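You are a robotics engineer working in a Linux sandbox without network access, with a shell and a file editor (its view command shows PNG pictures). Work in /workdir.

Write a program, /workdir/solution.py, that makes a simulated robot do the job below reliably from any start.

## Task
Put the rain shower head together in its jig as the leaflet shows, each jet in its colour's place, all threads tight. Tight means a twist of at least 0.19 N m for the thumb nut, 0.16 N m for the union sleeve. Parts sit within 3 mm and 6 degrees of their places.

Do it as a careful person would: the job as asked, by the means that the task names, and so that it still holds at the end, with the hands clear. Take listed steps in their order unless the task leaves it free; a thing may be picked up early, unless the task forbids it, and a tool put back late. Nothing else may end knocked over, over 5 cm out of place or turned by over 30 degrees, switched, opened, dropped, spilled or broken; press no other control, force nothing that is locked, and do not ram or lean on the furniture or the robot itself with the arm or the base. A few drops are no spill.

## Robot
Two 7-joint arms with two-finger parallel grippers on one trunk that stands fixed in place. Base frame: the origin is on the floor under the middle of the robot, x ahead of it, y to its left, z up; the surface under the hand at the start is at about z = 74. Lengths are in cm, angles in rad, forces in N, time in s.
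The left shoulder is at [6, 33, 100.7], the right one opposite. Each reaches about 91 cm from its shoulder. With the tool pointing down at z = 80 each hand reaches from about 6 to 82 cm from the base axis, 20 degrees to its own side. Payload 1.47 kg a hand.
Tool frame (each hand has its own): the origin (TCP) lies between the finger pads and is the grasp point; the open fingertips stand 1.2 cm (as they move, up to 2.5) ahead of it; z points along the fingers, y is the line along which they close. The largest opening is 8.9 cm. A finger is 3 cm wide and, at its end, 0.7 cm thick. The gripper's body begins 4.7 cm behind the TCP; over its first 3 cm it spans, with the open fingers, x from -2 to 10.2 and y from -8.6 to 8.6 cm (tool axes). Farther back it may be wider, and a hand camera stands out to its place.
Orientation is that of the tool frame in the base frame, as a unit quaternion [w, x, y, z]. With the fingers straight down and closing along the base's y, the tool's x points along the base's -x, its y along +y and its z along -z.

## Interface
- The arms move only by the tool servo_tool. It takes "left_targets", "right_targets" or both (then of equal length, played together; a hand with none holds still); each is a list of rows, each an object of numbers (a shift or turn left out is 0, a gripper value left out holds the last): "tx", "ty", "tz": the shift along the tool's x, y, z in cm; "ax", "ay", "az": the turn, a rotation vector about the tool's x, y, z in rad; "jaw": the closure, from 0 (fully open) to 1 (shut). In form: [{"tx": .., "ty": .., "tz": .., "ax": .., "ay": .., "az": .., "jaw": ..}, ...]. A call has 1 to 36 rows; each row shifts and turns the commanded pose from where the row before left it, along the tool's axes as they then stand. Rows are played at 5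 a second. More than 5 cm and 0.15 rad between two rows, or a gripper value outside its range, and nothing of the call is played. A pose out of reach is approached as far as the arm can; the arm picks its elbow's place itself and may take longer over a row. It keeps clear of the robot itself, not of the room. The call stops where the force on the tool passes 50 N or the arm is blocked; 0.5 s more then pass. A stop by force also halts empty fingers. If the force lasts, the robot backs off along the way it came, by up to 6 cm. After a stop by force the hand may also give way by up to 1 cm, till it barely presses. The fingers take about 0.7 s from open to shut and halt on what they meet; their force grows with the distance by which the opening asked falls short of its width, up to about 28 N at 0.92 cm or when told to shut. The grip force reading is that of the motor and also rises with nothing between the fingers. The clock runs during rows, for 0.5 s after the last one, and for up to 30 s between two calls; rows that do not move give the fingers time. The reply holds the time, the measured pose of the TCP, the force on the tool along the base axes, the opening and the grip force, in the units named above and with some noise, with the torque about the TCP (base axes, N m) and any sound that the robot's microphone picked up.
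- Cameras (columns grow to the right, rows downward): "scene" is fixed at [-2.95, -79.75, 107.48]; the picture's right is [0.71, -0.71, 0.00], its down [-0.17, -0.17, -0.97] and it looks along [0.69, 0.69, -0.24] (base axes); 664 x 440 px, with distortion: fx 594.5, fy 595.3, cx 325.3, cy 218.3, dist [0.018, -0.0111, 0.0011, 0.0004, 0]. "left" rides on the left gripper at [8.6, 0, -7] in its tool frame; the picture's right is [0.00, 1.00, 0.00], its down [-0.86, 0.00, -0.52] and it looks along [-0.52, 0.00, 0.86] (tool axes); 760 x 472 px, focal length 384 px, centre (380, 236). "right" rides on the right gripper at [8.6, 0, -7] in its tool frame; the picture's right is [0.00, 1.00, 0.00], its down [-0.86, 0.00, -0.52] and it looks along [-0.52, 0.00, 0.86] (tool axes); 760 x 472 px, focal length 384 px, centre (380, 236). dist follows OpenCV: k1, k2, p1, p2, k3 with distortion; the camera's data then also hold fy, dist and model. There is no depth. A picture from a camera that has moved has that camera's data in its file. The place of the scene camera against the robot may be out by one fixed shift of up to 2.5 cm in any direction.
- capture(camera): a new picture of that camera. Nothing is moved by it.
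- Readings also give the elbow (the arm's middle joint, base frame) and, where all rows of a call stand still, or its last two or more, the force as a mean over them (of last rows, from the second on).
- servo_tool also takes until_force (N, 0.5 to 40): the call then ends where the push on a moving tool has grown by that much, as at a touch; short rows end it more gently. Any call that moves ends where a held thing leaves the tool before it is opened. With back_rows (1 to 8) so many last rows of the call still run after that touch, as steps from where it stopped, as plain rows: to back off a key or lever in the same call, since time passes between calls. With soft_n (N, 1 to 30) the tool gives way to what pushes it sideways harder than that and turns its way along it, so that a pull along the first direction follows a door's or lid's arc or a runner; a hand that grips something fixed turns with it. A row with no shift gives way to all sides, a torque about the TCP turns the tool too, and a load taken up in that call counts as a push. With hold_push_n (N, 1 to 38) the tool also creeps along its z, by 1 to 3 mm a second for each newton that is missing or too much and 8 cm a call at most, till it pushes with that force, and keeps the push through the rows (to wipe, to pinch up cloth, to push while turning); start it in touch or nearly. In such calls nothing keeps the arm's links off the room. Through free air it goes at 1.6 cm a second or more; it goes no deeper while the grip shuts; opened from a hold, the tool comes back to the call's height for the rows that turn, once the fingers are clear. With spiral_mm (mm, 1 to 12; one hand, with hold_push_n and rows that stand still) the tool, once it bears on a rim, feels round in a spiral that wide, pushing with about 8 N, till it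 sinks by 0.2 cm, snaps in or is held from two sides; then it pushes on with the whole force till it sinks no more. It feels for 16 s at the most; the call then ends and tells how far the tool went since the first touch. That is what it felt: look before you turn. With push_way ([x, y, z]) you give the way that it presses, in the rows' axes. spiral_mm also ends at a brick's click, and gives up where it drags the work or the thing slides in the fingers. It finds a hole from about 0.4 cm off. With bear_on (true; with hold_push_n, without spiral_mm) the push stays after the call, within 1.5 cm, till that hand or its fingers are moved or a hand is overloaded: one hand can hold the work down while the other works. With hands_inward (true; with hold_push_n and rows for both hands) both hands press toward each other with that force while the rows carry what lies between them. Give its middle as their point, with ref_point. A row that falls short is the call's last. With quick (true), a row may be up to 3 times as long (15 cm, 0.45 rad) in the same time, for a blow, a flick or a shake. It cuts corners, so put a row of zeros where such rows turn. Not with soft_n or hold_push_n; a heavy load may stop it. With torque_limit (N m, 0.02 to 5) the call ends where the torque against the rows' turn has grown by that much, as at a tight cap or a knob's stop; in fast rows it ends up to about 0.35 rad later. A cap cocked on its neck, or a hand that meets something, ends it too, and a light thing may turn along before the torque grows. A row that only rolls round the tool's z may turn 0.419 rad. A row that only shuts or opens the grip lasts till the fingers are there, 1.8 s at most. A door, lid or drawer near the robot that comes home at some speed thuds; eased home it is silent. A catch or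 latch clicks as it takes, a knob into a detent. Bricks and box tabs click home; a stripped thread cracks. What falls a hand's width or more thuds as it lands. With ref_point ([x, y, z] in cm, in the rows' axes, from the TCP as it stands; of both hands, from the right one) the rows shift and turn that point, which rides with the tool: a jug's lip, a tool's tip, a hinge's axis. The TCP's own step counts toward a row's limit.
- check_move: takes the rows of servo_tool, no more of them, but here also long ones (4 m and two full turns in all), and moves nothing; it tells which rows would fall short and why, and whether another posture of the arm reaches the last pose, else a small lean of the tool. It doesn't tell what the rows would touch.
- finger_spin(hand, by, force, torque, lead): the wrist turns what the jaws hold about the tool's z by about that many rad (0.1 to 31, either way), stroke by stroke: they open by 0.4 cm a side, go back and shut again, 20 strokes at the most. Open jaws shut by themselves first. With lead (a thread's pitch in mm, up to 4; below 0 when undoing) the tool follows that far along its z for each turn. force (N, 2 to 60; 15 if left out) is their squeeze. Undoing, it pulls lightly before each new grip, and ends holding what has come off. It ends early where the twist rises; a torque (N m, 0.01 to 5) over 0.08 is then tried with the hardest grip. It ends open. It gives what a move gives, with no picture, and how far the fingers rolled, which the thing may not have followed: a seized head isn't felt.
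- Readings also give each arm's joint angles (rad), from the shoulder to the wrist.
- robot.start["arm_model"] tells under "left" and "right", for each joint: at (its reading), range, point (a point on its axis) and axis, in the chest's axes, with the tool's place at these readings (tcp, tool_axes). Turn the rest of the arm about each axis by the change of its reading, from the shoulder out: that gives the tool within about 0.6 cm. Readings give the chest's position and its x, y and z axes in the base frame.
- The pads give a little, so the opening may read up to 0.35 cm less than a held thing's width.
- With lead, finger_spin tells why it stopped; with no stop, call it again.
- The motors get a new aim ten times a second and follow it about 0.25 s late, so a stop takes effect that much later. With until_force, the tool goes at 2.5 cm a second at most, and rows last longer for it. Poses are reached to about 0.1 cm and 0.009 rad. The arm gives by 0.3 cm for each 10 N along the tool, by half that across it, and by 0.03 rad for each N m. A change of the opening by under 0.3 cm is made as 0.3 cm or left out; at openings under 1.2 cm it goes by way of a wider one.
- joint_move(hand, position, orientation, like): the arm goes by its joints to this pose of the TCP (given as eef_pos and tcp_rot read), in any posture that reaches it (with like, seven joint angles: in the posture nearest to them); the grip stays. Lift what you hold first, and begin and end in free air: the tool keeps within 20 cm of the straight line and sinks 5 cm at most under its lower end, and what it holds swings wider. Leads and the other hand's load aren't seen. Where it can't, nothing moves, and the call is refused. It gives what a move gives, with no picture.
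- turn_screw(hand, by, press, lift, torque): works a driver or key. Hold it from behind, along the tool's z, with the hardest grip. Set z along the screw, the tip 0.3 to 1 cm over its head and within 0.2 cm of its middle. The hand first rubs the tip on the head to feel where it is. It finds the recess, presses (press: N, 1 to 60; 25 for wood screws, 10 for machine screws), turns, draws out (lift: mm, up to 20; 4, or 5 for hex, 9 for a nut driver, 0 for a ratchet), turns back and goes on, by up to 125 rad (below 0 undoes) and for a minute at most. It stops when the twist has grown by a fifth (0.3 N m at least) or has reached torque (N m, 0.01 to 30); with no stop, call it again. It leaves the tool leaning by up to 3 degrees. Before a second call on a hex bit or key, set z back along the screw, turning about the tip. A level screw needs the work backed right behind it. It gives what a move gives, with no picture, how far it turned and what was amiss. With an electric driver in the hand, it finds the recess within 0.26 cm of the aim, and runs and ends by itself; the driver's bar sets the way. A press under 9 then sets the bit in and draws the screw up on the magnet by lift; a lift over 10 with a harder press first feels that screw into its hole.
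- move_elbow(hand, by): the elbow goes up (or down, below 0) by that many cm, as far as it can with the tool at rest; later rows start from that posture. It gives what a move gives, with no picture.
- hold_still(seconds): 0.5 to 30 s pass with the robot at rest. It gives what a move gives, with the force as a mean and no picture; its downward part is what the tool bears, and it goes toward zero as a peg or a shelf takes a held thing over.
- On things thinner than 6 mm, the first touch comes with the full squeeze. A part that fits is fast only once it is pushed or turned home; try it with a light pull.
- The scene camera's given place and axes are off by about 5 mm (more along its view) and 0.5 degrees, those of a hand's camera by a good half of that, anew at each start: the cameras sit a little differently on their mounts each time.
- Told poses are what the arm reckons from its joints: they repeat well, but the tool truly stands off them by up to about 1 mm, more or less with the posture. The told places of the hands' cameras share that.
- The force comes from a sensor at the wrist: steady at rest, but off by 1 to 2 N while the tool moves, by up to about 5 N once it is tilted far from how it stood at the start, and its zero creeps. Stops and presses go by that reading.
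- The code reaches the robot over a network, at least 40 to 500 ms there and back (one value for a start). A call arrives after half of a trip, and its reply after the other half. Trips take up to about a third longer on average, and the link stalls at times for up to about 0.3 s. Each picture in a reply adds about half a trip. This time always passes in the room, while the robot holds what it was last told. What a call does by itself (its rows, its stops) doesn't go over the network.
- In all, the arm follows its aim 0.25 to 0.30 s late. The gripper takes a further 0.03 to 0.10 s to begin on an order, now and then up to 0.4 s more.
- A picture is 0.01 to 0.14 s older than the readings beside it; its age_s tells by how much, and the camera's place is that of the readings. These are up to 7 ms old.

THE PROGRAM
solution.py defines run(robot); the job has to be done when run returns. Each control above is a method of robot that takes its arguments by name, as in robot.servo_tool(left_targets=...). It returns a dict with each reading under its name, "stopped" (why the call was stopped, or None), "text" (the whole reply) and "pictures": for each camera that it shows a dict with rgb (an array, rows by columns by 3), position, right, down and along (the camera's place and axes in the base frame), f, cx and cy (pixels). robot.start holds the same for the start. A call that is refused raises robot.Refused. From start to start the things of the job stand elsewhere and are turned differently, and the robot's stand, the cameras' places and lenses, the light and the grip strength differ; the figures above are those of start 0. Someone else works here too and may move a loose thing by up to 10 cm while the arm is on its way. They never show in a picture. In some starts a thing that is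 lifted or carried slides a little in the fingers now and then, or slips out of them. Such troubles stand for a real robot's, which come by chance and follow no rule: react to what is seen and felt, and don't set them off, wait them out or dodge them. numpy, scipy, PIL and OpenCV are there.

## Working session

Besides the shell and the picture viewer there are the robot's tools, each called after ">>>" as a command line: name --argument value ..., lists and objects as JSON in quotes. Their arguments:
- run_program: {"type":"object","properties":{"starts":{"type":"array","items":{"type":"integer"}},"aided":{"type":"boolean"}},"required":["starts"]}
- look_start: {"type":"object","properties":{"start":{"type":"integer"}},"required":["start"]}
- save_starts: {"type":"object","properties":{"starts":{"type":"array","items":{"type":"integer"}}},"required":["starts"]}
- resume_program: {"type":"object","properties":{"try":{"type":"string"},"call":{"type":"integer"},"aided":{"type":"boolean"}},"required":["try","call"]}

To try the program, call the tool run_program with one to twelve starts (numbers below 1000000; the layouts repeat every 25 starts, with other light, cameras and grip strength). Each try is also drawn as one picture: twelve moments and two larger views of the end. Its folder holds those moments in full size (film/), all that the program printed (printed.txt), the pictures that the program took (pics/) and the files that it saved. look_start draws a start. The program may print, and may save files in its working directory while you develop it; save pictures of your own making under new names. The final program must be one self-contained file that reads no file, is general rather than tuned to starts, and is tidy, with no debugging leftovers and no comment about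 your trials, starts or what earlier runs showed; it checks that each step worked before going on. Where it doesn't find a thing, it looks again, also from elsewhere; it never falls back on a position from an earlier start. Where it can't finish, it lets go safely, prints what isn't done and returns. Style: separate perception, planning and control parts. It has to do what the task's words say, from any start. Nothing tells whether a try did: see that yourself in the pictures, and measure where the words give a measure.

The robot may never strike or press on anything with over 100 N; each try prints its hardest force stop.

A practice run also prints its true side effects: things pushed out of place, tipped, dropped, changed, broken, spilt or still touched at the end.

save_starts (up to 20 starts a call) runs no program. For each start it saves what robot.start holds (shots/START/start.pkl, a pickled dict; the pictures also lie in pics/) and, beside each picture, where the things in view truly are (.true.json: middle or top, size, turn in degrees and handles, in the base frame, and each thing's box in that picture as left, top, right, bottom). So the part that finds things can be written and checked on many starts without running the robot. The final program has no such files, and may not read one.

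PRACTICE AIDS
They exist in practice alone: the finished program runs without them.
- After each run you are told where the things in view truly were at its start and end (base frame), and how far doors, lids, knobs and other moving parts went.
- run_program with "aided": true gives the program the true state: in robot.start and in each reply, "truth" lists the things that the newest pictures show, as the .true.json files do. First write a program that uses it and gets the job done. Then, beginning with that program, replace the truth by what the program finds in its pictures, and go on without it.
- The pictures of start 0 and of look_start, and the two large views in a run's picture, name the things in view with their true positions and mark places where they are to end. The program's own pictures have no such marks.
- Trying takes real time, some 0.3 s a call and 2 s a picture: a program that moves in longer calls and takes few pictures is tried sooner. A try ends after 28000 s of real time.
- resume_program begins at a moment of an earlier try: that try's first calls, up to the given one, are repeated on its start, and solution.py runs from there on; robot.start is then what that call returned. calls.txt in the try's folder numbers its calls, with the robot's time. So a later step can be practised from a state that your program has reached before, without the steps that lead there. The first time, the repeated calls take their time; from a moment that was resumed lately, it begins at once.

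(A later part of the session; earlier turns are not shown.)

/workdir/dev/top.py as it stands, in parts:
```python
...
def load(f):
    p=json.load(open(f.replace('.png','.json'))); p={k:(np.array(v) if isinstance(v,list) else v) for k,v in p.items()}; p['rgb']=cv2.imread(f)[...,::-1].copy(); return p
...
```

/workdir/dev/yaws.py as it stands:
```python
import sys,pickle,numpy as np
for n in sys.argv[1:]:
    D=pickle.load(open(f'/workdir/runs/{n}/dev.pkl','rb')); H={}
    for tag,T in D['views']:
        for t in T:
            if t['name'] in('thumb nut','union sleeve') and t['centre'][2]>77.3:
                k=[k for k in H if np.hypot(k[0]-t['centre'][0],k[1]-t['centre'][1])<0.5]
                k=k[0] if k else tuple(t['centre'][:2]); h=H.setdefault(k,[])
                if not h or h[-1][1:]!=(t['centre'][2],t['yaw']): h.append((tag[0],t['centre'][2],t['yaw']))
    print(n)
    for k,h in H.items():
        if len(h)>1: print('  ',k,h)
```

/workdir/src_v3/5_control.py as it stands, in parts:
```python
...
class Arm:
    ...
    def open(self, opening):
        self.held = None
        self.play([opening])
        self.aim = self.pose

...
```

>>> run_program --starts '[101,103,105,107,116,124,141,166,172,191]' --aided true

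```text
start 101: the program ran to its end; ended at 2222 s after 1046 calls; force stops 0; side effects: none; picture: runs/024_start101/film.png
truly, at the start (base frame, cm): rain jet middle [74.2, 5.6, 75.0], turned -93.0 degrees; mist jet middle [54.8, 30.8, 75.0], turned 106.0 degrees; rain jet middle [44.8, -39.4, 75.0], turned -173.0 degrees; mist jet middle [45.7, 10.8, 75.0], turned -46.0 degrees; massage jet middle [52.4, 23.3, 75.0], turned 102.0 degrees; mist jet middle [52.3, -14.0, 75.0], turned -163.0 degrees; rain jet middle [46.2, -9.6, 75.0], turned 66.0 degrees; mist jet middle [46.4, 19.2, 75.0], turned -10.0 degrees; rain jet middle [48.6, -21.5, 75.0], turned 92.0 degrees; seal frame middle [65.4, -28.6, 74.8], turned -170.0 degrees; back cover middle [67.1, 19.8, 75.9], turned -83.0 degrees; flow limiter middle [53.3, -56.8, 74.8], turned -138.0 degrees; ball joint middle [53.4, -37.9, 76.3], turned 135.0 degrees; inlet filter middle [78.2, -26.4, 75.0], turned 31.0 degrees; thumb nut middle [65.4, -41.5, 74.8], turned -166.0 degrees; thumb nut middle [50.7, -27.9, 74.8], turned 4.0 degrees
truly, at the end (base frame, cm): seal frame middle [66.7, -7.9, 75.8], turned 180.0 degrees; back cover middle [66.8, -7.8, 77.5], turned -90.0 degrees; ball joint middle [66.9, -7.9, 82.0], turned -178.0 degrees; inlet filter middle [66.9, -7.8, 84.3], turned 36.0 degrees; thumb nut middle [60.4, -14.2, 77.6], turned 59.0 degrees; thumb nut middle [60.4, -1.6, 77.6], turned -143.0 degrees; thumb nut middle [73.0, -1.6, 77.6], turned -102.0 degrees; thumb nut middle [73.0, -14.2, 77.6], turned -165.0 degrees; union sleeve middle [66.8, -7.8, 80.3], turned -91.0 degrees; fittings block middle [65.8, -49.0, 74.8], turned -90.0 degrees
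left 0 real 3762

start 103: the program ran to its end; ended at 1508 s after 843 calls; force stops 0; side effects: none; picture: runs/024_start103/film.png
truly, at the start (base frame, cm): rain jet middle [49.9, 25.9, 75.0], turned 66.0 degrees; mist jet middle [49.8, 32.6, 75.0], turned -87.0 degrees; rain jet middle [43.5, -5.2, 75.0], turned 165.0 degrees; mist jet middle [46.3, 4.6, 75.0], turned -82.0 degrees; massage jet middle [46.9, 13.7, 75.0], turned -37.0 degrees; mist jet middle [47.6, 20.0, 75.0], turned -96.0 degrees; rain jet middle [55.7, 44.6, 75.0], turned 17.0 degrees; mist jet middle [40.9, 29.5, 75.0], turned 50.0 degrees; rain jet middle [58.0, -12.0, 75.0], turned -170.0 degrees; seal frame middle [62.9, -26.4, 74.8], turned -95.0 degrees; back cover middle [63.5, 25.6, 75.9], turned 84.0 degrees; flow limiter middle [50.7, -18.6, 74.8], turned -171.0 degrees; ball joint middle [66.3, -50.3, 75.0], turned 176.0 degrees; inlet filter middle [42.0, -31.4, 75.0], turned -110.0 degrees; thumb nut middle [69.4, -13.7, 74.8], turned 147.0 degrees; thumb nut middle [48.6, -6.4, 74.8], turned -48.0 degrees
truly, at the end (base frame, cm): back cover middle [61.8, 2.0, 77.4], turned 89.0 degrees; ball joint middle [61.8, 2.0, 82.0], turned -91.0 degrees; inlet filter middle [61.8, 2.0, 84.2], turned -76.0 degrees; thumb nut middle [55.4, -4.2, 77.6], turned -19.0 degrees; thumb nut middle [68.2, 8.3, 77.6], turned 162.0 degrees; thumb nut middle [55.6, 8.4, 77.6], turned 1.0 degrees; thumb nut middle [68.0, -4.3, 77.6], turned 97.0 degrees; union sleeve middle [61.8, 2.0, 80.3], turned 138.0 degrees; fittings block middle [67.4, -42.4, 74.8], turned -101.0 degrees
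left 0 real 1945

start 105: the program ran to its end; ended at 1832 s after 917 calls; force stops 0; side effects: none; picture: runs/024_start105/film.png
truly, at the start (base frame, cm): rain jet middle [50.1, 32.4, 75.0], turned -2.0 degrees; mist jet middle [54.6, 6.2, 75.0], turned 14.0 degrees; rain jet middle [70.2, 5.8, 75.0], turned 153.0 degrees; mist jet middle [46.8, -15.4, 75.0], turned -61.0 degrees; massage jet middle [52.2, 23.9, 75.0], turned 0.0 degrees; mist jet middle [76.5, 7.7, 75.0], turned 76.0 degrees; rain jet middle [67.3, 22.9, 75.0], turned 146.0 degrees; mist jet middle [59.2, 17.2, 75.0], turned -145.0 degrees; rain jet middle [48.1, 4.9, 75.0], turned -172.0 degrees; seal frame middle [68.2, -31.9, 74.8], turned -10.0 degrees; back cover middle [81.5, 23.8, 75.9], turned 9.0 degrees; flow limiter middle [88.1, -46.0, 74.8], turned 124.0 degrees; ball joint middle [71.3, -56.9, 76.3], turned 135.0 degrees; inlet filter middle [48.4, -39.4, 75.0], turned 180.0 degrees; thumb nut middle [50.4, -8.8, 74.8], turned -167.0 degrees; thumb nut middle [45.6, -2.7, 74.8], turned -28.0 degrees
truly, at the end (base frame, cm): back cover middle [66.8, -8.1, 77.4], turned 0.0 degrees; ball joint middle [66.9, -8.1, 82.0], turned 172.0 degrees; inlet filter middle [67.0, -8.0, 84.2], turned -147.0 degrees; thumb nut middle [60.5, -1.7, 77.6], turned 1.0 degrees; thumb nut middle [73.1, -1.8, 77.6], turned 145.0 degrees; thumb nut middle [73.0, -14.4, 77.6], turned 146.0 degrees; thumb nut middle [60.4, -14.3, 77.6], turned -23.0 degrees; union sleeve middle [66.8, -8.1, 80.3], turned 0.0 degrees; fittings block middle [65.8, -49.0, 74.8], turned -90.0 degrees
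left 0 real 2757

start 107: the program ran to its end; ended at 1702 s after 1012 calls; force stops 0; side effects: none; picture: runs/024_start107/film.png
truly, at the start (base frame, cm): rain jet middle [45.2, 27.0, 75.0], turned -144.0 degrees; mist jet middle [51.6, 40.8, 75.0], turned 87.0 degrees; rain jet middle [49.5, -27.8, 75.0], turned -142.0 degrees; mist jet middle [43.6, 39.6, 75.0], turned -12.0 degrees; massage jet middle [50.1, 5.0, 75.0], turned 22.0 degrees; mist jet middle [38.2, 40.1, 75.0], turned 158.0 degrees; rain jet middle [45.5, 34.4, 75.0], turned 93.0 degrees; mist jet middle [43.8, 10.8, 75.0], turned -86.0 degrees; rain jet middle [56.2, 18.1, 75.0], turned 103.0 degrees; seal frame middle [62.6, -18.1, 74.8], turned 16.0 degrees; back cover middle [65.4, 39.3, 75.9], turned -171.0 degrees; flow limiter middle [47.6, -7.3, 74.8], turned 24.0 degrees; ball joint middle [55.9, -5.2, 76.3], turned -30.0 degrees; inlet filter middle [44.1, -23.2, 75.0], turned 139.0 degrees; thumb nut middle [43.9, 20.5, 74.8], turned 3.0 degrees; thumb nut middle [44.1, -38.9, 74.8], turned 26.0 degrees
truly, at the end (base frame, cm): back cover middle [61.6, 7.1, 77.5], turned 180.0 degrees; ball joint middle [61.7, 7.1, 82.0], turned -31.0 degrees; inlet filter middle [61.8, 7.2, 84.3], turned 152.0 degrees; thumb nut middle [68.0, 13.4, 77.6], turned -135.0 degrees; thumb nut middle [68.0, 0.8, 77.6], turned -81.0 degrees; thumb nut middle [55.4, 13.4, 77.6], turned 37.0 degrees; thumb nut middle [55.4, 0.8, 77.6], turned 178.0 degrees; union sleeve middle [61.6, 7.1, 80.3], turned 108.0 degrees; fittings block middle [60.8, -34.0, 74.8], turned -90.0 degrees
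left 0 real 2853

start 116: the program ran to its end; ended at 1994 s after 1248 calls; force stops 0; side effects: none; picture: runs/024_start116/film.png
truly, at the start (base frame, cm): rain jet middle [51.2, 0.7, 75.0], turned 94.0 degrees; mist jet middle [60.5, 21.2, 75.0], turned -17.0 degrees; rain jet middle [50.7, -26.9, 75.0], turned 27.0 degrees; mist jet middle [54.5, 35.3, 75.0], turned -1.0 degrees; massage jet middle [57.6, -4.1, 75.0], turned 105.0 degrees; mist jet middle [51.3, 28.4, 75.0], turned -55.0 degrees; mist jet middle [73.5, 33.1, 75.0], turned 157.0 degrees; rain jet middle [60.4, 13.0, 75.0], turned -94.0 degrees; seal frame middle [72.3, -32.4, 74.8], turned 1.0 degrees; back cover middle [76.0, 17.3, 75.9], turned -113.0 degrees; flow limiter middle [57.0, -45.6, 74.8], turned 136.0 degrees; ball joint middle [59.8, -31.3, 76.3], turned 3.0 degrees; inlet filter middle [76.0, -62.5, 75.0], turned 142.0 degrees; thumb nut middle [56.3, -20.5, 74.8], turned 14.0 degrees; thumb nut middle [82.4, -20.9, 74.8], turned 2.0 degrees; thumb nut middle [63.1, -21.7, 74.8], turned -13.0 degrees
truly, at the end (base frame, cm): seal frame middle [71.8, -8.0, 75.8], turned 90.0 degrees; back cover middle [71.7, -8.0, 77.4], turned 180.0 degrees; ball joint middle [71.8, -8.0, 82.0], turned 18.0 degrees; inlet filter middle [71.9, -8.0, 84.2], turned -174.0 degrees; thumb nut middle [78.0, -1.8, 77.6], turned -152.0 degrees; thumb nut middle [65.4, -1.8, 77.6], turned -149.0 degrees; thumb nut middle [65.4, -14.4, 77.6], turned 170.0 degrees; thumb nut middle [78.0, -14.4, 77.6], turned -124.0 degrees; union sleeve middle [71.7, -8.0, 80.3], turned 179.0 degrees; fittings block middle [70.8, -49.0, 74.8], turned -90.0 degrees
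left 0 real 3520

start 124: the program ran to its end; ended at 2040 s after 1217 calls; force stops 0; side effects: none; picture: runs/024_start124/film.png
truly, at the start (base frame, cm): rain jet middle [61.5, 53.6, 75.0], turned 153.0 degrees; mist jet middle [52.6, 27.7, 75.0], turned 83.0 degrees; rain jet middle [61.3, -20.1, 75.0], turned 171.0 degrees; mist jet middle [59.7, 25.7, 75.0], turned 109.0 degrees; massage jet middle [51.1, 39.9, 75.0], turned 82.0 degrees; mist jet middle [58.3, 16.0, 75.0], turned -35.0 degrees; rain jet middle [50.4, 6.3, 75.0], turned 122.0 degrees; mist jet middle [58.9, 35.4, 75.0], turned -179.0 degrees; rain jet middle [59.4, -7.2, 75.0], turned -179.0 degrees; seal frame middle [75.0, -19.4, 74.8], turned -163.0 degrees; back cover middle [72.4, 31.9, 75.9], turned 2.0 degrees; flow limiter middle [54.8, -2.3, 74.8], turned 169.0 degrees; ball joint middle [57.4, -30.7, 76.3], turned -68.0 degrees; inlet filter middle [49.8, -18.8, 75.0], turned 152.0 degrees; thumb nut middle [66.6, -6.5, 74.8], turned 123.0 degrees; thumb nut middle [52.6, -27.1, 74.8], turned 55.0 degrees
truly, at the end (base frame, cm): back cover middle [71.6, 7.2, 77.4], turned 0.0 degrees; ball joint middle [71.7, 7.2, 82.0], turned -39.0 degrees; inlet filter middle [71.8, 7.2, 84.2], turned 167.0 degrees; thumb nut middle [65.4, 13.4, 77.6], turned -42.0 degrees; thumb nut middle [78.0, 0.8, 77.6], turned -76.0 degrees; thumb nut middle [78.0, 13.4, 77.6], turned 55.0 degrees; thumb nut middle [65.4, 0.8, 77.6], turned -30.0 degrees; union sleeve middle [71.6, 7.2, 80.3], turned 180.0 degrees; fittings block middle [70.8, -34.0, 74.8], turned -90.0 degrees
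left 0 real 3382

start 141: the program ran to its end; ended at 1893 s after 1114 calls; force stops 0; side effects: none; picture: runs/024_start141/film.png
truly, at the start (base frame, cm): rain jet middle [51.2, 0.7, 75.0], turned 94.0 degrees; mist jet middle [60.5, 21.2, 75.0], turned -17.0 degrees; rain jet middle [50.7, -26.9, 75.0], turned 27.0 degrees; mist jet middle [54.5, 35.3, 75.0], turned -1.0 degrees; massage jet middle [57.6, -4.1, 75.0], turned 105.0 degrees; mist jet middle [51.3, 28.4, 75.0], turned -55.0 degrees; rain jet middle [73.4, 40.0, 75.0], turned 128.0 degrees; mist jet middle [73.5, 33.1, 75.0], turned 157.0 degrees; rain jet middle [60.4, 13.0, 75.0], turned -94.0 degrees; seal frame middle [72.3, -32.4, 74.8], turned 1.0 degrees; back cover middle [76.0, 17.3, 75.9], turned -113.0 degrees; flow limiter middle [57.0, -45.6, 74.8], turned 136.0 degrees; ball joint middle [59.8, -31.3, 76.3], turned 3.0 degrees; inlet filter middle [76.0, -62.5, 75.0], turned 142.0 degrees; thumb nut middle [56.3, -20.5, 74.8], turned 14.0 degrees; thumb nut middle [82.4, -20.9, 74.8], turned 2.0 degrees
truly, at the end (base frame, cm): seal frame middle [71.8, -8.0, 75.8], turned 90.0 degrees; back cover middle [71.7, -8.0, 77.4], turned 180.0 degrees; ball joint middle [71.8, -7.9, 82.0], turned 18.0 degrees; inlet filter middle [71.8, -8.0, 84.2], turned -159.0 degrees; thumb nut middle [78.0, -1.8, 77.6], turned -125.0 degrees; thumb nut middle [65.4, -1.8, 77.6], turned -143.0 degrees; thumb nut middle [65.4, -14.4, 77.6], turned 180.0 degrees; thumb nut middle [78.0, -14.4, 77.6], turned -102.0 degrees; union sleeve middle [71.7, -8.0, 80.3], turned 164.0 degrees; fittings block middle [70.8, -49.0, 74.8], turned -90.0 degrees
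left 0 real 3163

start 166: the program ran to its end; ended at 2339 s after 1377 calls; force stops 0; side effects: none; picture: runs/024_start166/film.png
truly, at the start (base frame, cm): rain jet middle [51.2, 0.7, 75.0], turned 94.0 degrees; mist jet middle [60.5, 21.2, 75.0], turned -17.0 degrees; rain jet middle [50.7, -26.9, 75.0], turned 27.0 degrees; mist jet middle [54.5, 35.3, 75.0], turned -1.0 degrees; massage jet middle [57.6, -4.1, 75.0], turned 105.0 degrees; mist jet middle [51.3, 28.4, 75.0], turned -55.0 degrees; rain jet middle [73.4, 40.0, 75.0], turned 128.0 degrees; mist jet middle [73.5, 33.1, 75.0], turned 157.0 degrees; rain jet middle [60.4, 13.0, 75.0], turned -94.0 degrees; seal frame middle [72.3, -32.4, 74.8], turned 1.0 degrees; back cover middle [76.0, 17.3, 75.9], turned -113.0 degrees; flow limiter middle [57.0, -45.6, 74.8], turned 136.0 degrees; ball joint middle [59.8, -31.3, 76.3], turned 3.0 degrees; inlet filter middle [76.0, -62.5, 75.0], turned 142.0 degrees; thumb nut middle [56.3, -20.5, 74.8], turned 14.0 degrees; thumb nut middle [82.4, -20.9, 74.8], turned 2.0 degrees
truly, at the end (base frame, cm): back cover middle [71.7, -8.1, 77.4], turned -90.0 degrees; ball joint middle [71.7, -8.1, 82.0], turned 15.0 degrees; thumb nut middle [78.0, -1.8, 77.6], turned -139.0 degrees; thumb nut middle [65.4, -1.8, 77.6], turned -134.0 degrees; thumb nut middle [65.4, -14.4, 77.6], turned 176.0 degrees; union sleeve middle [71.7, -8.1, 80.3], turned 180.0 degrees; fittings block middle [70.8, -49.0, 74.8], turned -90.0 degrees
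left 0 real 3943

start 172: the program ran to its end; ended at 2080 s after 936 calls; force stops 0; side effects: none; picture: runs/024_start172/film.png
truly, at the start (base frame, cm): rain jet middle [45.7, 6.0, 75.0], turned 175.0 degrees; mist jet middle [48.6, 17.5, 75.0], turned 115.0 degrees; rain jet middle [48.3, -4.7, 75.0], turned -67.0 degrees; mist jet middle [52.2, 28.6, 75.0], turned 19.0 degrees; massage jet middle [45.8, 43.4, 75.0], turned 180.0 degrees; mist jet middle [46.3, 24.8, 75.0], turned -162.0 degrees; rain jet middle [50.6, 3.4, 75.0], turned 20.0 degrees; mist jet middle [52.0, 41.8, 75.0], turned -76.0 degrees; rain jet middle [45.9, -33.2, 75.0], turned 36.0 degrees; seal frame middle [68.1, -26.5, 74.8], turned -95.0 degrees; back cover middle [70.0, 25.1, 75.9], turned -152.0 degrees; flow limiter middle [69.7, -11.8, 74.8], turned -158.0 degrees; ball joint middle [52.7, -37.4, 76.3], turned -121.0 degrees; inlet filter middle [78.9, -44.0, 75.0], turned 47.0 degrees; thumb nut middle [46.9, -18.6, 74.8], turned -17.0 degrees; thumb nut middle [48.0, -40.0, 74.8], turned 25.0 degrees
truly, at the end (base frame, cm): back cover middle [66.7, 2.0, 77.4], turned 179.0 degrees; ball joint middle [66.8, 2.0, 82.0], turned -91.0 degrees; inlet filter middle [66.9, 2.1, 84.2], turned 104.0 degrees; thumb nut middle [60.6, 8.4, 77.6], turned -180.0 degrees; thumb nut middle [73.0, -4.3, 77.6], turned -100.0 degrees; thumb nut middle [60.4, -4.2, 77.6], turned -81.0 degrees; thumb nut middle [73.2, 8.3, 77.6], turned 107.0 degrees; union sleeve middle [66.7, 2.0, 80.3], turned 96.0 degrees; fittings block middle [65.8, -39.0, 74.8], turned -90.0 degrees
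left 0 real 3019

start 191: the program ran to its end; ended at 2741 s after 1423 calls; force stops 0; side effects: none; picture: runs/024_start191/film.png
truly, at the start (base frame, cm): rain jet middle [51.2, 0.7, 75.0], turned 94.0 degrees; mist jet middle [60.5, 21.2, 75.0], turned -17.0 degrees; rain jet middle [50.7, -26.9, 75.0], turned 27.0 degrees; mist jet middle [54.5, 35.3, 75.0], turned -1.0 degrees; massage jet middle [57.6, -4.1, 75.0], turned 105.0 degrees; mist jet middle [51.3, 28.4, 75.0], turned -55.0 degrees; rain jet middle [73.4, 40.0, 75.0], turned 128.0 degrees; mist jet middle [73.5, 33.1, 75.0], turned 157.0 degrees; rain jet middle [60.4, 13.0, 75.0], turned -94.0 degrees; seal frame middle [72.3, -32.4, 74.8], turned 1.0 degrees; back cover middle [76.0, 17.3, 75.9], turned -113.0 degrees; flow limiter middle [57.0, -45.6, 74.8], turned 136.0 degrees; ball joint middle [59.8, -31.3, 76.3], turned 3.0 degrees; inlet filter middle [76.0, -62.5, 75.0], turned 142.0 degrees; thumb nut middle [56.3, -20.5, 74.8], turned 14.0 degrees; thumb nut middle [82.4, -20.9, 74.8], turned 2.0 degrees
truly, at the end (base frame, cm): back cover middle [71.7, -8.0, 77.4], turned -90.0 degrees; ball joint middle [71.8, -8.0, 82.0], turned 25.0 degrees; inlet filter middle [71.9, -8.0, 84.2], turned -174.0 degrees; thumb nut middle [78.0, -1.8, 77.6], turned -150.0 degrees; thumb nut middle [65.4, -1.8, 77.6], turned -130.0 degrees; thumb nut middle [65.4, -14.4, 77.6], turned -174.0 degrees; thumb nut middle [78.0, -14.4, 77.6], turned 34.0 degrees; union sleeve middle [71.7, -8.0, 80.3], turned 179.0 degrees; fittings block middle [70.8, -49.0, 74.8], turned -90.0 degrees
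left 0 real 4716
```

```bash
cd /workdir; python3 dev/ev.py 024 | cut -c1-2600
```

```text
== 101 20 fitted oor1 T42[.02 .00 .02 .01 .03 .02 .02 .32] T40[.01 .33] T43[.03 .34] T41[.04 .04 .03 .02 .32] T0 [.23] T0.[.02 .37] T0 [.34] T0 [.34] T0 [.31] T0 [.37] #928 ball SLIP right (k2 z5.0 t96 .62) fit r [-95 -28>15 68] T19[.52] T0 [.52]
== 103 19 fitted oor1 (k2 z4.9 t95 .57) #167 mist slid (k3 z5.0 t0 .96) nudge l [0 0>0 0] (k4 z5.7 t0 .91) T42[.02 .03 .42] T43[.02 .41] T44[.03 .03 .02 .40] T45[.03 .03 .38] T0 [.42] T0 [.41] T0 [.40] T0 [.38] fit r [-100 -28>45 67] T19[.51] T0 [.31]
== 105 19 fitted oor1 #93 rain slid (k1 z5.0 t0 .90) #209 mist NOHOLD (k3 z5.0 t0 .93) T42[.03 .03 .02 .03 .02 .02 .06 .39] T45[.01 .02 .45] T42[.02 .29] T43[.02 .41] T0 [.36] T0 [.45] T0 [.40] T0 [.41] #811 slv it doesn't go in (k4 z5.8 t0 .82) T18[.52] T0 [.56]
== 107 21 fitted oor1 T40[.03 .03 .46] T40[.02 .03 .36] T42[.02 .03 .02 .03 .34] T41[.02 .02 .02 .03 .03 .35] T1.[.01 .03 .39] T4.[.16 .44] T0 [.26] T0 [.30] T5.[.04 .08 .41] T0 [.45] T0 [.30] T0 [.35] T0 [.46] T19[.45] T0 [.43]
== 116 19 fitted oor1 T40[.00 .01 .05 .02 .06 .03 .00 .03 .06 .02 .07 .05 .04 .02 .05 .02 .02 .06 .04 .11 .05 .33] T45[.03 .03 .36] T45[.02 .02 .02 .03 .03 .37] T43[.02 .03 .03 .00 .03 .05 .03 .39] T0 [.44] T0 [.40] T0 [.40] T0 [.44] T18[.54] T0 [.57]
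== 124 22 fitted oor3 #181 mist moved (k2 z5.0 t0 .96) #293 cov slid (k3 z4.6 t1 .89) T43[.01 .01 .02 .00 .44] T43[.03 .03 .25] T41[.02 .01 .36] T42[.02 .00 .06 .03 .02 .02 .01 .03 .03 .05 .02 .00 .31] T0 [.42] T0 [.38] T0 [.40] T1.[.03 .45] T0 [.42] T0 [.36] T0 [.36] T0 [.41] T18[.03 .05 .30] T0 [.51]
== 141 19 fitted oor1 T40[.05 .04 .05 .02 .02 .03 .02 .03 .05 .03 .02 .06 .21 .27] T44[.32] T44[.35] #642 nut SLIP right (k2 z4.7 t1 .88) T43[.02 .02 .01 .01 .03 .04 .31] T0 [.31] T0 [.30] T0 [.34] T0 [.31] #963 slv slid (k3 z5.8 t0 .74) T19[.05 .04 .42] T0 [.42]
== 166 21 fitted oor1 (k2 z5.8 t1 .78) T38[.02 .04 .01 .04 .04 .02 .03 .02 .03 .04 .04 .05 .04 .03 .03 .34] T45[.03 .04 .41] T44[.01 .40] #722 nut SLIP right (k4 z4.6 t1 .86) T41[.03 .02 .03 .02 .01 .04 .02 .08 .42] T0.[.06 .25] T0 [.37] T0 [.31] T0.[.08 .38] T1.[.09 .37] T0 [.40] T0 [.40] T0 [.40] T0 [.38] (k5 z0.7 t1 .45) T19[.02 .04 .03 .50] T0 [.52] #1328 flt SLIP right (k7 z4.7 t68 .58) fit r [88 -28>30 40]
== 172 19 fitted oor1 T38[.01 .02 .04 .03 .04 .06 .31] T42[.32] T43[.03 .02 .03 .03 .03 .33] T39[.03 .03 .04 .27] T2.[.03 .38] T0 [.41] T0 [.43] T0 [.39] T0 [.41] #762 lim moved (k2 z4.8 t0 .77) T19[.04 .04 .41] T0 [.51]
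== 191 19 fitted oor2 (k2 z5.0 t0 .00) T41[.00 .02 .04 .01 .04 .02 .04 .03 .05 .04 .02 .06 .04 .05 .01 .03 .01 .20 .28] T44[.41] #660 nut SLIP right (k4 z5.2 t91 .61) rg r [-12 54>90 -17] (k5 z4.7 t1 .87) T43[.03 .02 .02 .02 .34] #807 nut SLIP right (k7 z4.7 t179 .70) rg r [-15 54>-90 -23] (k8 z5.2 t90 .52) rg r [-87 54>60 -16] (k9 z4.7 t1 .90) T40[.05 .01 .02 .02 .01 .04 .06 .02 .01 .05 .06 .02 .02 .40] T0.[.06 .40] T0 [.37] T0 [.33] T0 [.38] T0 [.37] T19[.03 .03 .05 .49] T0 [.49]
```

```bash
cd /workdir; cat > dev/yaws2.py <<'E'
import sys,pickle,glob,numpy as np
for n in sorted(glob.glob('/workdir/runs/'+sys.argv[1]+'*')):
    D=pickle.load(open(f'{n}/dev.pkl','rb')); H={}
    for tag,T in D['views']:
        for t in T:
            if t['name'] in('thumb nut','union sleeve') and 77.3<t['centre'][2]<(78.5 if t['name']=='thumb nut' else 81):
                k=[k for k in H if np.hypot(k[0]-t['centre'][0],k[1]-t['centre'][1])<0.5]
                k=k[0] if k else tuple(t['centre'][:2]); h=H.setdefault(k,[])
                if not h or h[-1][1:]!=(t['centre'][2],t['yaw']): h.append((tag[0],t['centre'][2],t['yaw']))
    print(n[-3:],' | '.join(' '.join(f"{z-70:.1f}:{-((h[0][2]-y)%360):.0f}" for _,z,y in h[1:]) for k,h in H.items() if len(h)>1))
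E
python3 dev/yaws2.py 024
```

```text
101 7.6:-126 7.6:-178 7.6:-177 | 7.6:-181 7.6:-180
103 7.6:-179 7.6:-180 | 7.6:-181
105 7.6:-179 7.6:-180 7.6:-179 | 7.6:-186 7.6:-185 7.6:-186
107 7.6:-80 7.6:-135 7.6:-169 | 7.6:-131 7.6:-142 7.6:-152 7.6:-151
116 7.6:-179 7.6:-182 7.6:-181 | 7.6:-182 7.6:-181 | 7.6:-183 7.6:-182 7.6:-183 7.6:-182
124 7.6:-180 7.6:-185 7.6:-184 | 7.6:-124 7.6:-125 7.6:-164 7.6:-163
141 7.6:-153 7.6:-154 | 7.6:-174
166 7.6:-129 7.6:-128 7.6:-154 7.6:-168 | 7.6:-167 7.6:-166 7.6:-167 7.6:-166 7.6:-167 7.6:-166
172 7.6:-171 | 7.6:-169 7.6:-168 7.6:-169 7.6:-168 7.6:-169
191 7.6:-137 7.6:-138 7.6:-137 7.6:-138 7.6:-179 | 7.6:-154 7.6:-163 7.6:-162
```

```bash
cd /workdir; python3 dev/yaws.py 024_start107 024_start141 024_start191 024_start124| cut -c1-400; grep -h "BORE\|^turned" runs/024_start107/log.txt | cut -c1-330 | head -50
```

```text
024_start107
   (68.0, 13.2) [(280, 78.2, 34.0), (335, 77.6, -46.0), (691, 77.6, -101.0), (822, 77.6, -135.0)]
   (68.0, 0.7) [(533, 78.2, 70.0), (629, 77.6, -61.0), (763, 77.6, -72.0), (879, 77.6, -82.0), (897, 77.6, -81.0)]
024_start141
   (78.0, -1.8) [(278, 78.2, 29.0), (528, 77.6, -124.0), (867, 77.6, -125.0)]
   (65.4, -1.7) [(543, 78.2, 31.0), (587, 77.6, -143.0)]
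024_start191
   (78.0, -1.8) [(286, 78.2, 29.0), (607, 77.6, -108.0), (802, 77.6, -109.0), (893, 77.6, -108.0), (1137, 77.6, -109.0), (1174, 77.6, -150.0)]
   (65.4, -1.6) [(622, 78.2, 32.0), (655, 77.6, -122.0), (1190, 77.6, -131.0), (1377, 77.6, -130.0)]
024_start124
   (65.5, 13.4) [(470, 78.2, 142.0), (556, 77.6, -38.0), (1022, 77.6, -43.0), (1183, 77.6, -42.0)]
   (78.0, 0.8) [(653, 78.2, 87.0), (895, 77.6, -37.0), (952, 77.6, -38.0), (992, 77.6, -77.0), (1183, 77.6, -76.0)]
 BORE 0.03 False -1/46 3/45 2/45 2/45
 BORE 0.03 False -1/43 2/31 3/31 2/31
 BORE 0.46 True 0/46 2/42 -3/42 -3/34 -1/34 12/31 14/31 32/31 46/34 40/34 35/42
turned 40.8 True
 BORE 0.02 False 1/46 1/42 2/42 1/42
 BORE 0.03 False 1/46 2/48 3/48 3/48 3/48 3/48 3/48 2/48 2/48 2/48 2/48 3/48 2/48 2/48 2/48
 BORE 0.36 True 1/46 25/31 27/31 20/31 20/31 29/31 13/31 24/31 22/31 26/31 17/31 28/31 36/31 11/34
turned 40.6 True
 BORE 0.02 False -2/46 1/31 1/31 2/31
 BORE 0.03 False -0/46 3/48 2/48 2/48
 BORE 0.02 False 1/46 2/48 1/48 2/48
 BORE 0.03 False 1/46 3/48 3/48 2/48
 BORE 0.34 True -2/39 16/48 15/48 18/48 11/48 10/48 11/48 7/48 3/45 4/45 1/45 1/42 -7/42 -5/31 11/31 27/31 34/31 6/31
turned 42.0 True
 BORE 0.02 False 2/46 1/45 2/45 2/45
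 BORE 0.02 False 1/39 -0/31 2/31 2/31
 BORE 0.02 False 0/43 1/31 1/31 2/31
 BORE 0.03 False 0/46 2/45 2/45 3/45
 BORE 0.03 False -1/46 0/31 2/31 1/31 0/31 2/31 2/31 2/31 1/31 2/31 3/31 1/31 3/31 3/31 1/31
 BORE 0.35 True -2/39 35/45 32/45 21/48
turned 41.3 True
 BORE 0.01 False -1/46 -0/45 1/45 -1/45 1/45 1/45 1/45 1/45 1/45 -0/45 1/45 0/45 -0/45 1/45 -0/45
 BORE 0.03 False -1/46 2/45 1/45 2/45 3/45 2/45 3/45 3/45 2/45 3/45 1/45 3/45 1/45 1/45 2/45
 BORE 0.39 True -1/43 16/48 13/48 10/48 11/48 8/45 4/45 -1/45 -8/42 -2/42 -7/34 5/31 17/31 28/31 39/34
turned 1.0 True
 BORE 0.16 False 2/43 2/48 2/48 3/48 4/48 5/48 4/48 2/48 3/48 4/48 3/48 2/48 4/48 3/48 16/48 12/48
 BORE 0.44 True 0/39 -5/34 -9/34 9/31 26/31 38/31 44/34
turned 4.9 True
 BORE 0.26 True 1/46 3/48 2/48 2/48 26/48 24/48 22/48 19/48 17/48 12/48
turned 0 True
 BORE 0.30 True -0/46 3/42 1/42 5/42 2/42 10/42 30/45 5/45
turned 0 True
 BORE 0.04 False 1/43 3/48 2/48 2/48 3/48 1/48 2/48 17/48 13/48 13/48 11/48 8/45 4/45 1/45 -1/42 -1/42 -6/34 -3/31
 BORE 0.08 False -1/39 2/48 2/48 2/48 1/48 3/48 4/48 5/48 4/48 5/48 5/48 6/48 6/48 7/48 8/48
 BORE 0.41 True 0/46 2/45 -5/42 -5/42 -6/34 3/31 11/31 28/31 41/34
turned 5.4 True
 BORE 0.45 True 1/43 2/31 2/31 2/31 4/31 3/31 2/31 3/31 8/31 23/31 42/31 45/34
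turned 0 True
 BORE 0.30 True -0/46 2/45 2/45 3/45 2/45 14/45 27/45 30/48
turned 0 True
 BORE 0.35 True 0/46 2/31 1/31 3/31 2/31 2/31 2/31 15/31 31/31 35/34
turned 0 True
 BORE 0.46 True 1/43 4/45 -2/42 -9/34 -9/34 8/31 20/31 34/31 46/34
turned 0 True
 BORE 0.45 True 0/44 45/46 39/46
turned 19.5 True
 BORE 0.43 True 1/41 46/46 43/46 40/46 37/46 34/46 30/46 27/46
turned 0 True
```

```bash
cd /workdir; python3 - <<'E'
import pickle
D=pickle.load(open('runs/024_start107/dev.pkl','rb'))
for t in D['views'][-1][1]: print(t)
E
```

```text
{'name': 'rain jet', 'centre': [57.5, 11.3, 75.5], 'size': [2.9, 2.9, 2.0], 'yaw': -141.0, 'tilt': 0, 'foot_top_z': [74.4, 76.5]}
{'name': 'mist jet', 'centre': [61.7, 11.3, 75.5], 'size': [2.9, 2.9, 2.0], 'yaw': 52.0, 'tilt': 0, 'foot_top_z': [74.4, 76.5]}
{'name': 'rain jet', 'centre': [57.5, 2.9, 75.5], 'size': [2.9, 2.9, 2.0], 'yaw': -100.0, 'tilt': 0, 'foot_top_z': [74.4, 76.5]}
{'name': 'mist jet', 'centre': [57.5, 7.1, 75.5], 'size': [2.9, 2.9, 2.0], 'yaw': -53.0, 'tilt': 0, 'foot_top_z': [74.4, 76.5]}
{'name': 'massage jet', 'centre': [61.7, 7.2, 75.5], 'size': [2.9, 2.9, 2.0], 'yaw': -8.0, 'tilt': 0, 'foot_top_z': [74.4, 76.5]}
{'name': 'mist jet', 'centre': [65.9, 7.2, 75.5], 'size': [2.9, 2.9, 2.0], 'yaw': 114.0, 'tilt': 0, 'foot_top_z': [74.4, 76.5]}
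{'name': 'rain jet', 'centre': [65.9, 11.3, 75.5], 'size': [2.9, 2.9, 2.0], 'yaw': 109.0, 'tilt': 0, 'foot_top_z': [74.4, 76.5]}
{'name': 'mist jet', 'centre': [61.8, 2.9, 75.5], 'size': [2.9, 2.9, 2.0], 'yaw': -97.0, 'tilt': 0, 'foot_top_z': [74.4, 76.5]}
{'name': 'rain jet', 'centre': [65.9, 2.9, 75.5], 'size': [2.9, 2.9, 2.0], 'yaw': 173.0, 'tilt': 0, 'foot_top_z': [74.4, 76.5]}
{'name': 'seal frame', 'centre': [61.7, 7.1, 75.8], 'size': [14.9, 14.9, 1.6], 'yaw': 90.0, 'tilt': 0, 'foot_top_z': [75.0, 76.6]}
{'name': 'back cover', 'centre': [61.6, 7.1, 77.5], 'size': [16.0, 16.0, 3.8], 'yaw': 180.0, 'tilt': 0, 'foot_top_z': [75.5, 79.4]}
{'name': 'flow limiter', 'centre': [61.7, 7.1, 79.4], 'size': [2.5, 2.5, 1.6], 'yaw': 40.0, 'tilt': 0, 'foot_top_z': [78.6, 80.2]}
{'name': 'ball joint', 'centre': [61.7, 7.1, 82.0], 'size': [2.1, 2.1, 4.7], 'yaw': -31.0, 'tilt': 0, 'foot_top_z': [79.7, 84.4]}
{'name': 'inlet filter', 'centre': [61.8, 7.2, 84.3], 'size': [1.9, 1.9, 2.0], 'yaw': 152.0, 'tilt': 0, 'foot_top_z': [83.3, 85.3]}
{'name': 'thumb nut', 'centre': [68.0, 13.4, 77.6], 'size': [2.5, 2.5, 1.5], 'yaw': -135.0, 'tilt': 0, 'foot_top_z': [76.9, 78.4]}
{'name': 'thumb nut', 'centre': [68.0, 0.8, 77.6], 'size': [2.5, 2.5, 1.5], 'yaw': -81.0, 'tilt': 0, 'foot_top_z': [76.9, 78.4]}
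```

```bash
cd /workdir; for s in 103 105 124 172; do echo == $s; grep -h "BORE\|^turned" runs/024_start$s/log.txt | awk '/^turned/{print prev2; print prev; print; prev="";prev2=""; next}{prev2=prev; prev=$0}' | grep -v '^$' | sed 's/ BORE //; s/True//; s/False//' | cut -c1-200 | awk '/^turned/{printf "  <%s\n",$2; next}{printf "\n%s",$0}' | grep -v '^$'; done
```

```text
== 103
0.03  -1/48 1/48 3/48 2/48
0.42  -0/45 16/48 14/48 10/48 11/48 4/48 5/45 0/45 -1/45 -3/40 -9/40 -8/35 -5/33 12/33 23/33 35/33 33/35 42/35 27/40  <42.0
0.02  -1/45 -0/33 2/33 1/33
0.41  2/48 29/35 41/35 22/35  <43.0
0.02  -0/48 2/48 2/48 2/48
0.40  -0/45 26/48 23/48 21/48 10/48 12/48 13/48 16/48 7/48 3/48 8/48 -1/45 -4/45 1/45 -2/40 -7/40 -9/35 -2/33 15/33 14/33 39/35 40/35 33/40  <44.5
0.03  -1/48 2/33 2/33 3/33
0.38  -0/48 38/33 22/35  <45.4
0.42  0/48 19/48 10/48 9/48 11/48 6/48 8/45 0/45 -2/45 -1/40 -8/40 -8/35 -12/35 2/33 22/33 38/33 42/35 39/35 35/40  <0
0.41  -1/40 18/33 41/35 36/35 31/40  <0
0.40  -1/48 24/48 23/48 21/48 21/48 14/48 14/48 11/48 9/48 4/48 -2/48 4/45 3/45 -1/45 -6/40 -14/40 -9/35 -0/33 11/33 15/33 39/33 40/35 36/40  <0
0.38  -1/48 30/33 29/33 38/35 34/40  <0
0.51  1/35 24/48 18/48 15/48 11/45 4/45 4/40 29/40 29/40 31/40 29/40 47/35 51/40 50/45  <19.1
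0.31  1/35 31/48 29/48 26/48 23/48 19/48 15/45  <0
== 105
0.06  1/48 4/48 6/48 4/48
0.39  -0/40 8/32 21/32 36/32 39/35  <42.0
0.02  0/48 2/32 -1/32 2/32
0.45  -0/40 3/43 -4/40 -3/40 -5/35 -6/35 12/32 23/32 28/32 45/35 39/35 37/40  <45.3
0.02  -0/48 -1/48 2/48 2/48
0.29  -1/43 17/48 17/48 15/48 13/48 13/48 5/48 9/48 6/43 1/43 2/40 -2/40 -13/35 -7/35 7/32 19/32 29/32 16/35  <42.1
0.02  1/48 2/43 2/43 1/43
0.41  0/40 -6/40 -5/35 0/32 15/32 24/32 41/32 41/35  <43.4
0.36  0/48 34/35 36/35  <0
0.45  1/48 1/43 3/40 -1/40 -8/35 -6/35 9/32 26/32 30/32 45/35  <0
0.40  -0/43 18/48 18/48 15/48 12/48 8/48 9/48 5/48 -0/43 -2/43 2/40 -3/40 -15/35 -12/35 2/32 20/32 29/32 40/35  <0
0.41  -0/48 -1/40 -3/32 10/32 18/32 22/32 33/32 41/35  <0
0.52  -0/43 31/43 52/43 43/43 43/48  <18.8
0.56  -0/40 56/40 54/43  <0
== 124
0.00  -3/40 -0/48 -2/48 0/48
0.44  2/40 40/37 44/39 35/39 34/44  <43.7
0.03  1/49 2/44 3/44 3/44 2/44 2/44 -0/39 -2/37 3/32 2/32 1/32 3/32 0/32 2/32 2/32
0.25  -0/44 17/44 16/48 17/48 25/48 24/48 21/48 18/48 17/48 16/48 13/48 10/48 9/48 4/48 4/44 3/44 -2/39 -1/39 -5/37 -6/37 7/32 13/32 13/32 12/32 25/32 19/32 17/32 20/32 23/32 24/37  <43.4
0.01  -3/44 1/48 1/48 1/48
0.36  -1/44 25/48 23/48 16/48 17/48 14/48 15/48 7/48 8/48 8/48 4/44 -2/44 -2/44 -1/39 -11/39 -11/37 -0/32 16/32 27/32 36/37  <41.7
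0.00  -8/40 -3/32 0/32 -1/32 -4/32 -2/32 -1/32 -1/32 -0/32 -1/32 -2/32 -1/32 0/32 -2/32 -1/32
0.31  -0/40 1/39 0/39 -1/39 0/39 1/39 2/39 1/39 2/39 3/39 -0/32 2/32 31/32 8/37  <42.3
0.42  1/44 42/37 36/39 30/39 29/44  <0
0.38  1/44 19/32 27/32 38/37 37/37  <0
0.40  -0/49 18/48 16/48 18/48 15/48 14/48 3/48 10/48 8/48 3/48 4/44 2/44 -0/44 -4/39 -3/39 -10/37 -0/32 16/32 32/32 40/37  <0
0.03  -1/44 -0/48 -1/48 0/48 0/48 0/48 1/48 -2/48 1/48 -0/48 3/48 0/48 1/48 1/48 0/48
0.45  2/49 3/44 6/44 -0/44 -0/39 -7/39 -8/37 -10/37 7/32 21/32 35/32 45/37  <1.0
0.42  0/44 42/37 38/39 34/39 28/44  <0
0.36  -2/40 14/32 20/32 23/32 32/32 22/32 36/37  <0
0.36  -1/44 25/48 19/48 19/48 15/48 15/48 13/48 13/48 5/48 8/48 2/44 -0/44 -1/44 -1/39 -6/39 -15/37 2/32 10/32 27/32 36/37  <0
0.41  -1/44 3/44 2/44 2/44 -2/39 -5/39 -8/37 -8/37 5/32 18/32 31/32 41/37  <0
0.05  1/44 2/44 5/44 4/44
0.30  -1/40 20/49 22/49 23/49 26/49 27/49 30/49 30/49 30/49 30/49 27/49 25/49 24/49 19/49 17/49  <18.4
0.51  1/40 5/40 38/40 50/40 51/40 50/44  <0
== 172
0.06  1/47 4/48 4/48 2/48 2/48 3/48 3/48 3/48 4/48 6/48 3/48 3/48 4/45 5/45 2/45
0.31  1/43 7/45 12/45 31/45 4/45  <38.4
0.32  -1/47 7/31 14/31 29/31 32/35  <42.3
0.03  0/47 2/48 2/48 3/48 2/48 16/48 3/48 2/48 3/48 2/48 1/48 2/48 3/48 3/48 2/48 0/48
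0.33  0/43 17/31 32/31 33/35  <43.5
0.04  1/40 3/48 2/48 3/48 2/48 1/48 0/48 2/48 3/48 3/48 2/48 4/48 3/48 4/48 2/48
0.27  -2/47 4/31 -1/31 1/31 7/31 2/31 27/31 7/31  <39.9
0.03  1/43 5/31 2/31 1/31 3/31 2/31 2/31 2/31 2/31 3/31 3/31 3/31 2/31 2/31 3/31
0.38  0/43 -4/31 14/31 8/31 30/31 38/35  <2.3
0.41  -0/43 -0/31 21/31 32/31 41/35  <0
0.43  -0/43 16/31 32/31 43/35  <0
0.39  -1/43 -2/41 -5/41 -8/35 -11/35 -4/31 9/31 18/31 39/35 39/35  <0
0.41  1/43 -11/35 5/31 11/31 25/31 41/35  <0
0.04  0/45 5/47 3/47 5/47 6/47 5/47 4/47 3/47 4/47 4/47 4/47 4/47 4/47 4/47 3/47
0.41  2/39 32/43 29/43 30/43 38/43 40/43 41/43 40/47  <19.5
0.51  1/39 34/40 50/40 49/40 51/43  <0
```

```bash
cd /workdir; cat src/x1.py src/x2.py | head -30; grep -n "^turned" -B3 -A3 runs/024_start107/log.txt | grep -v BORE | tail -62 | head -32 | cut -c1-170; sed -n '870,872p' runs/024_start107/calls.txt | cut -c1-200
```

```text
_press=Job.press_home
def _ph(s,arm,seat):
    if seat.shape in (MASSAGE_JET,LIMITER,BALL_JOINT,FILTER,COVER):
        arm.push(26,10,soft_n=2); arm.push(1.5,8,soft_n=1.5); p=arm.pose
        print('PULL')
        for k in range(3): arm.go(arm.pose.raised(0.13))
        arm.go(p,speed=0.15,until_force=3)
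    _press(s,arm,seat)
Job.press_home=_ph
ATTEMPTS=3
def _jr(s):
    for arm in s.arms:
        arm.go(Pose([46, 36 * arm.sign, TABLE_Z + 20], hand_rotation(-90 * DEG * arm.sign, 0)), arm.rest, opening=0)
        for rows,o in (([{'az':0.41,'tz':0.02}]*2,{}),([{'az':-0.41,'tz':-0.02}]*2,dict(quick=True,torque_limit=0.1)),([{'jaw':0.7},{'az':0.41},{'az':-0.41}],dict(torque_limit=0.1))):
            try: print(s.robot.servo_tool(**{arm.side+'_targets':rows},**o)['stopped'])
            except s.robot.Refused as e: print('REFUSED',e)
        x, y, z, w = Rotation.from_matrix(arm.rest.R).as_quat()
        for like in ([2.6,-0.4,-2.9,1.7,0,1,0],EASY_POSTURE):
            try: print(s.robot.joint_move(hand=arm.side, position=arm.rest.raised(6).p.tolist(),orientation=[float(v) for v in (w, x, y, z)], like=like)['text'][:300])
            except s.robot.Refused as e: print('REFUSED',e)
        arm.aim=arm.pose
        try: arm.go(Pose([85,arm.sign*60,95],arm.rest.R))
        except Trouble as e: print(e)
        arm.go(arm.rest)
Job.run=_jr
836-  #741 1292.7 tighten/wrench l n1  [55.44 0.94 79.84] [92  0] F [-0.1 -0.6  0. ] Tz 0.14 w 2.48 27.8 J [ 0.9  0.6 -0.3  1.7  0.3  0.8  2. ]   
837-  #742 1293.8 tighten/wrench l n1  [55.44 0.94 79.84] [92  0] F [ 0.1 -0.5 -0.1] Tz 0.02 w 3.46 0.1 J [ 0.9  0.6 -0.3  1.7  0.3  0.8  2. ]   
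839:turned 0 True
840-  #743 1295.4 tighten l n5  [55.46 0.95 83.87] [92  0] F [ 0.1 -0.3 -0.2] Tz 0.02 w 3.46 0.2 J [ 0.9  0.6 -0.3  1.7  0.2  0.9  2. ]   
841-thumb nut: fitted
842-  #744 1301.2 tighten/travel l n25  [68.04 0.98 84.44] [-87  12] F [-0.2 -0.3 -0.1] Tz 0.06 w 3.46 0.1 J [ 0.2  0.9  0.3  1.2 -0.1  1.  -1.1]   
--
856-  #758 1318.1 tighten/wrench l n1  [67.91 0.76 80.15] [31 12] F [-2.9  2.3  1.1] Tz 0.08 w 2.45 27.4 J [ 0.7  0.9 -0.3  1.2  0.   0.9  1.1]   
857-  #759 1319.2 tighten/wrench l n1  [67.99 0.72 80.16] [31 12] F [ 0.4 -0.4  0. ] Tz 0.02 w 3.43 0.1 J [ 0.7  0.9 -0.3  1.2  0.   0.9  1.1]   
859:turned 0 True
860-  #760 1320.8 tighten l n5  [67.96 0.72 84.14] [31 12] F [ 0.2 -0.2 -0.1] Tz 0.01 w 3.43 0.1 J [ 0.7  0.9 -0.3  1.2  0.   1.   1.1]   
861-thumb nut: fitted
862-  #761 1323.3 tighten/travel l n8  [67.95 13.47 84.26] [-8  0] F [-0.1 -0.5 -0.2] Tz 0.03 w 3.43 0.1 J [ 0.3  0.7 -0.1  1.3  0.1  1.1  0.1]   
--
920-  #817 1387.6 tighten/wrench l n1  [68.08 13.50 79.95] [110   0] F [ 1.1 -0.9  0.1] Tz 0.42 w 2.34 27.7 J [ 0.6  0.8 -0.4  1.4  0.3  1.   2. ]   
921-  #818 1388.6 tighten/wrench l n1  [68.09 13.51 79.95] [109   0] F [ 0.1 -0.3  0.2] Tz 0.01 w 3.43 0.1 J [ 0.6  0.8 -0.4  1.4  0.3  1.   2. ]   
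923:turned 5.4 True
924-  #819 1390.3 tighten l n5  [68.08 13.46 84.01] [109   0] F [ 0.  -0.1  0.3] Tz 0.01 w 3.43 0.0 J [ 0.6  0.8 -0.4  1.3  0.3  1.1  2. ]   
925-  #820 1394.7 tighten/travel l n18  [55.42 13.53 84.31] [-12   0] F [ 0.2 -0.2  0.3] Tz 0.01 w 3.43 0.1 J [ 0.4  0.4 -0.   2.   0.   0.8  0.2]   
926-  #821 1395.5 tighten l n1  [55.43 13.52 84.31] [-12   0] F [ 0.3 -0.3  0.3] Tz 0.01 w 3.43 0.1 J [ 0.4  0.4 -0.   2.   0.   0.8  0.2]   
--
943-  #838 1415.1 tighten/wrench l n1  [55.46 13.64 79.91] [100   0] F [-0.2 -0.6  0.1] Tz 0.45 w 2.34 27.6 J [ 0.7  0.4 -0.3  2.   0.2  0.7  2. ]   
944-  #839 1416.2 tighten/wrench l n1  [55.45 13.63 79.91] [99  0] F [ 0.  -0.3  0.2] Tz 0.0 w 3.46 0.1 J [ 0.7  0.4 -0.3  2.   0.2  0.7  2. ]   
946:turned 0 True
947-  #840 1417.8 tighten l n5  [55.39 13.61 83.85] [99  0] F [-0.2 -0.5  0. ] Tz 0.01 w 3.46 0.1 J [ 0.7  0.4 -0.3  2.   0.2  0.8  2. ]   
948-thumb nut: fitted
949-  #841 1422.4 tighten/travel l n19  [55.34 0.96 84.29] [-23   0] F [-0.2 -0.4  0.1] Tz 0.02 w 3.46 0.0 J [ 0.5  0.5  0.1  1.7 -0.1  0.9  0.2]   
--
963-  #855 1439.2 tighten/wrench l n1  [55.41 0.99 79.82] [95  0] F [ 0.1 -0.6  0.1] Tz 0.31 w 2.48 27.3 J [ 0.8  0.6 -0.3  1.7  0.2  0.8  2.1]   
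964-  #856 1440.2 tighten/wrench l n1  [55.41 0.99 79.83] [95  0] F [ 0.1 -0.4  0. ] Tz 0.01 w 3.46 0.1 J [ 0.8  0.6 -0.3  1.7  0.2  0.8  2.1]   
966:turned 0 True
967-  #857 1441.9 tighten l n5  [55.45 0.97 83.86] [95  0] F [ 0.  -0.5  0.1] Tz 0.01 w 3.46 0.0 J [ 0.8  0.6 -0.3  1.7  0.2  0.9  2.1]   
870 1463.3 s servo_tool
871 1464.1 s servo_tool
872 1465.0 s servo_tool
```

```bash
cd /workdir; cat > /tmp/sl.py <<'E'
import sys,pickle,glob,numpy as np
for n in sorted(glob.glob('/workdir/runs/02[0-4]*')):
    try: D=pickle.load(open(f'{n}/dev.pkl','rb'))
    except: continue
    h=[];c=[]
    for tag,T in D['views']:
        for t in T:
            if t['name']=='union sleeve' and 80<t['centre'][2]<81:
                if not h or h[-1]!=(t['centre'][2],t['yaw']): h.append((t['centre'][2],t['yaw']))
            if t['name']=='back cover' and 77<t['centre'][2]<78:
                v=(t['centre'][2],*t['foot_top_z'])
                if not c or c[-1]!=v: c.append(v)
    if len(h)>1: print(n[-12:],h[0][0],[(z,int((y-h[0][1]+180)%360-180)) for z,y in h[1:]][:3],' '.join('/'.join(f'{x*10%10:.0f}' for x in v) for v in c)[:60])
E
python3 /tmp/sl.py
```

```text
(no output)
```

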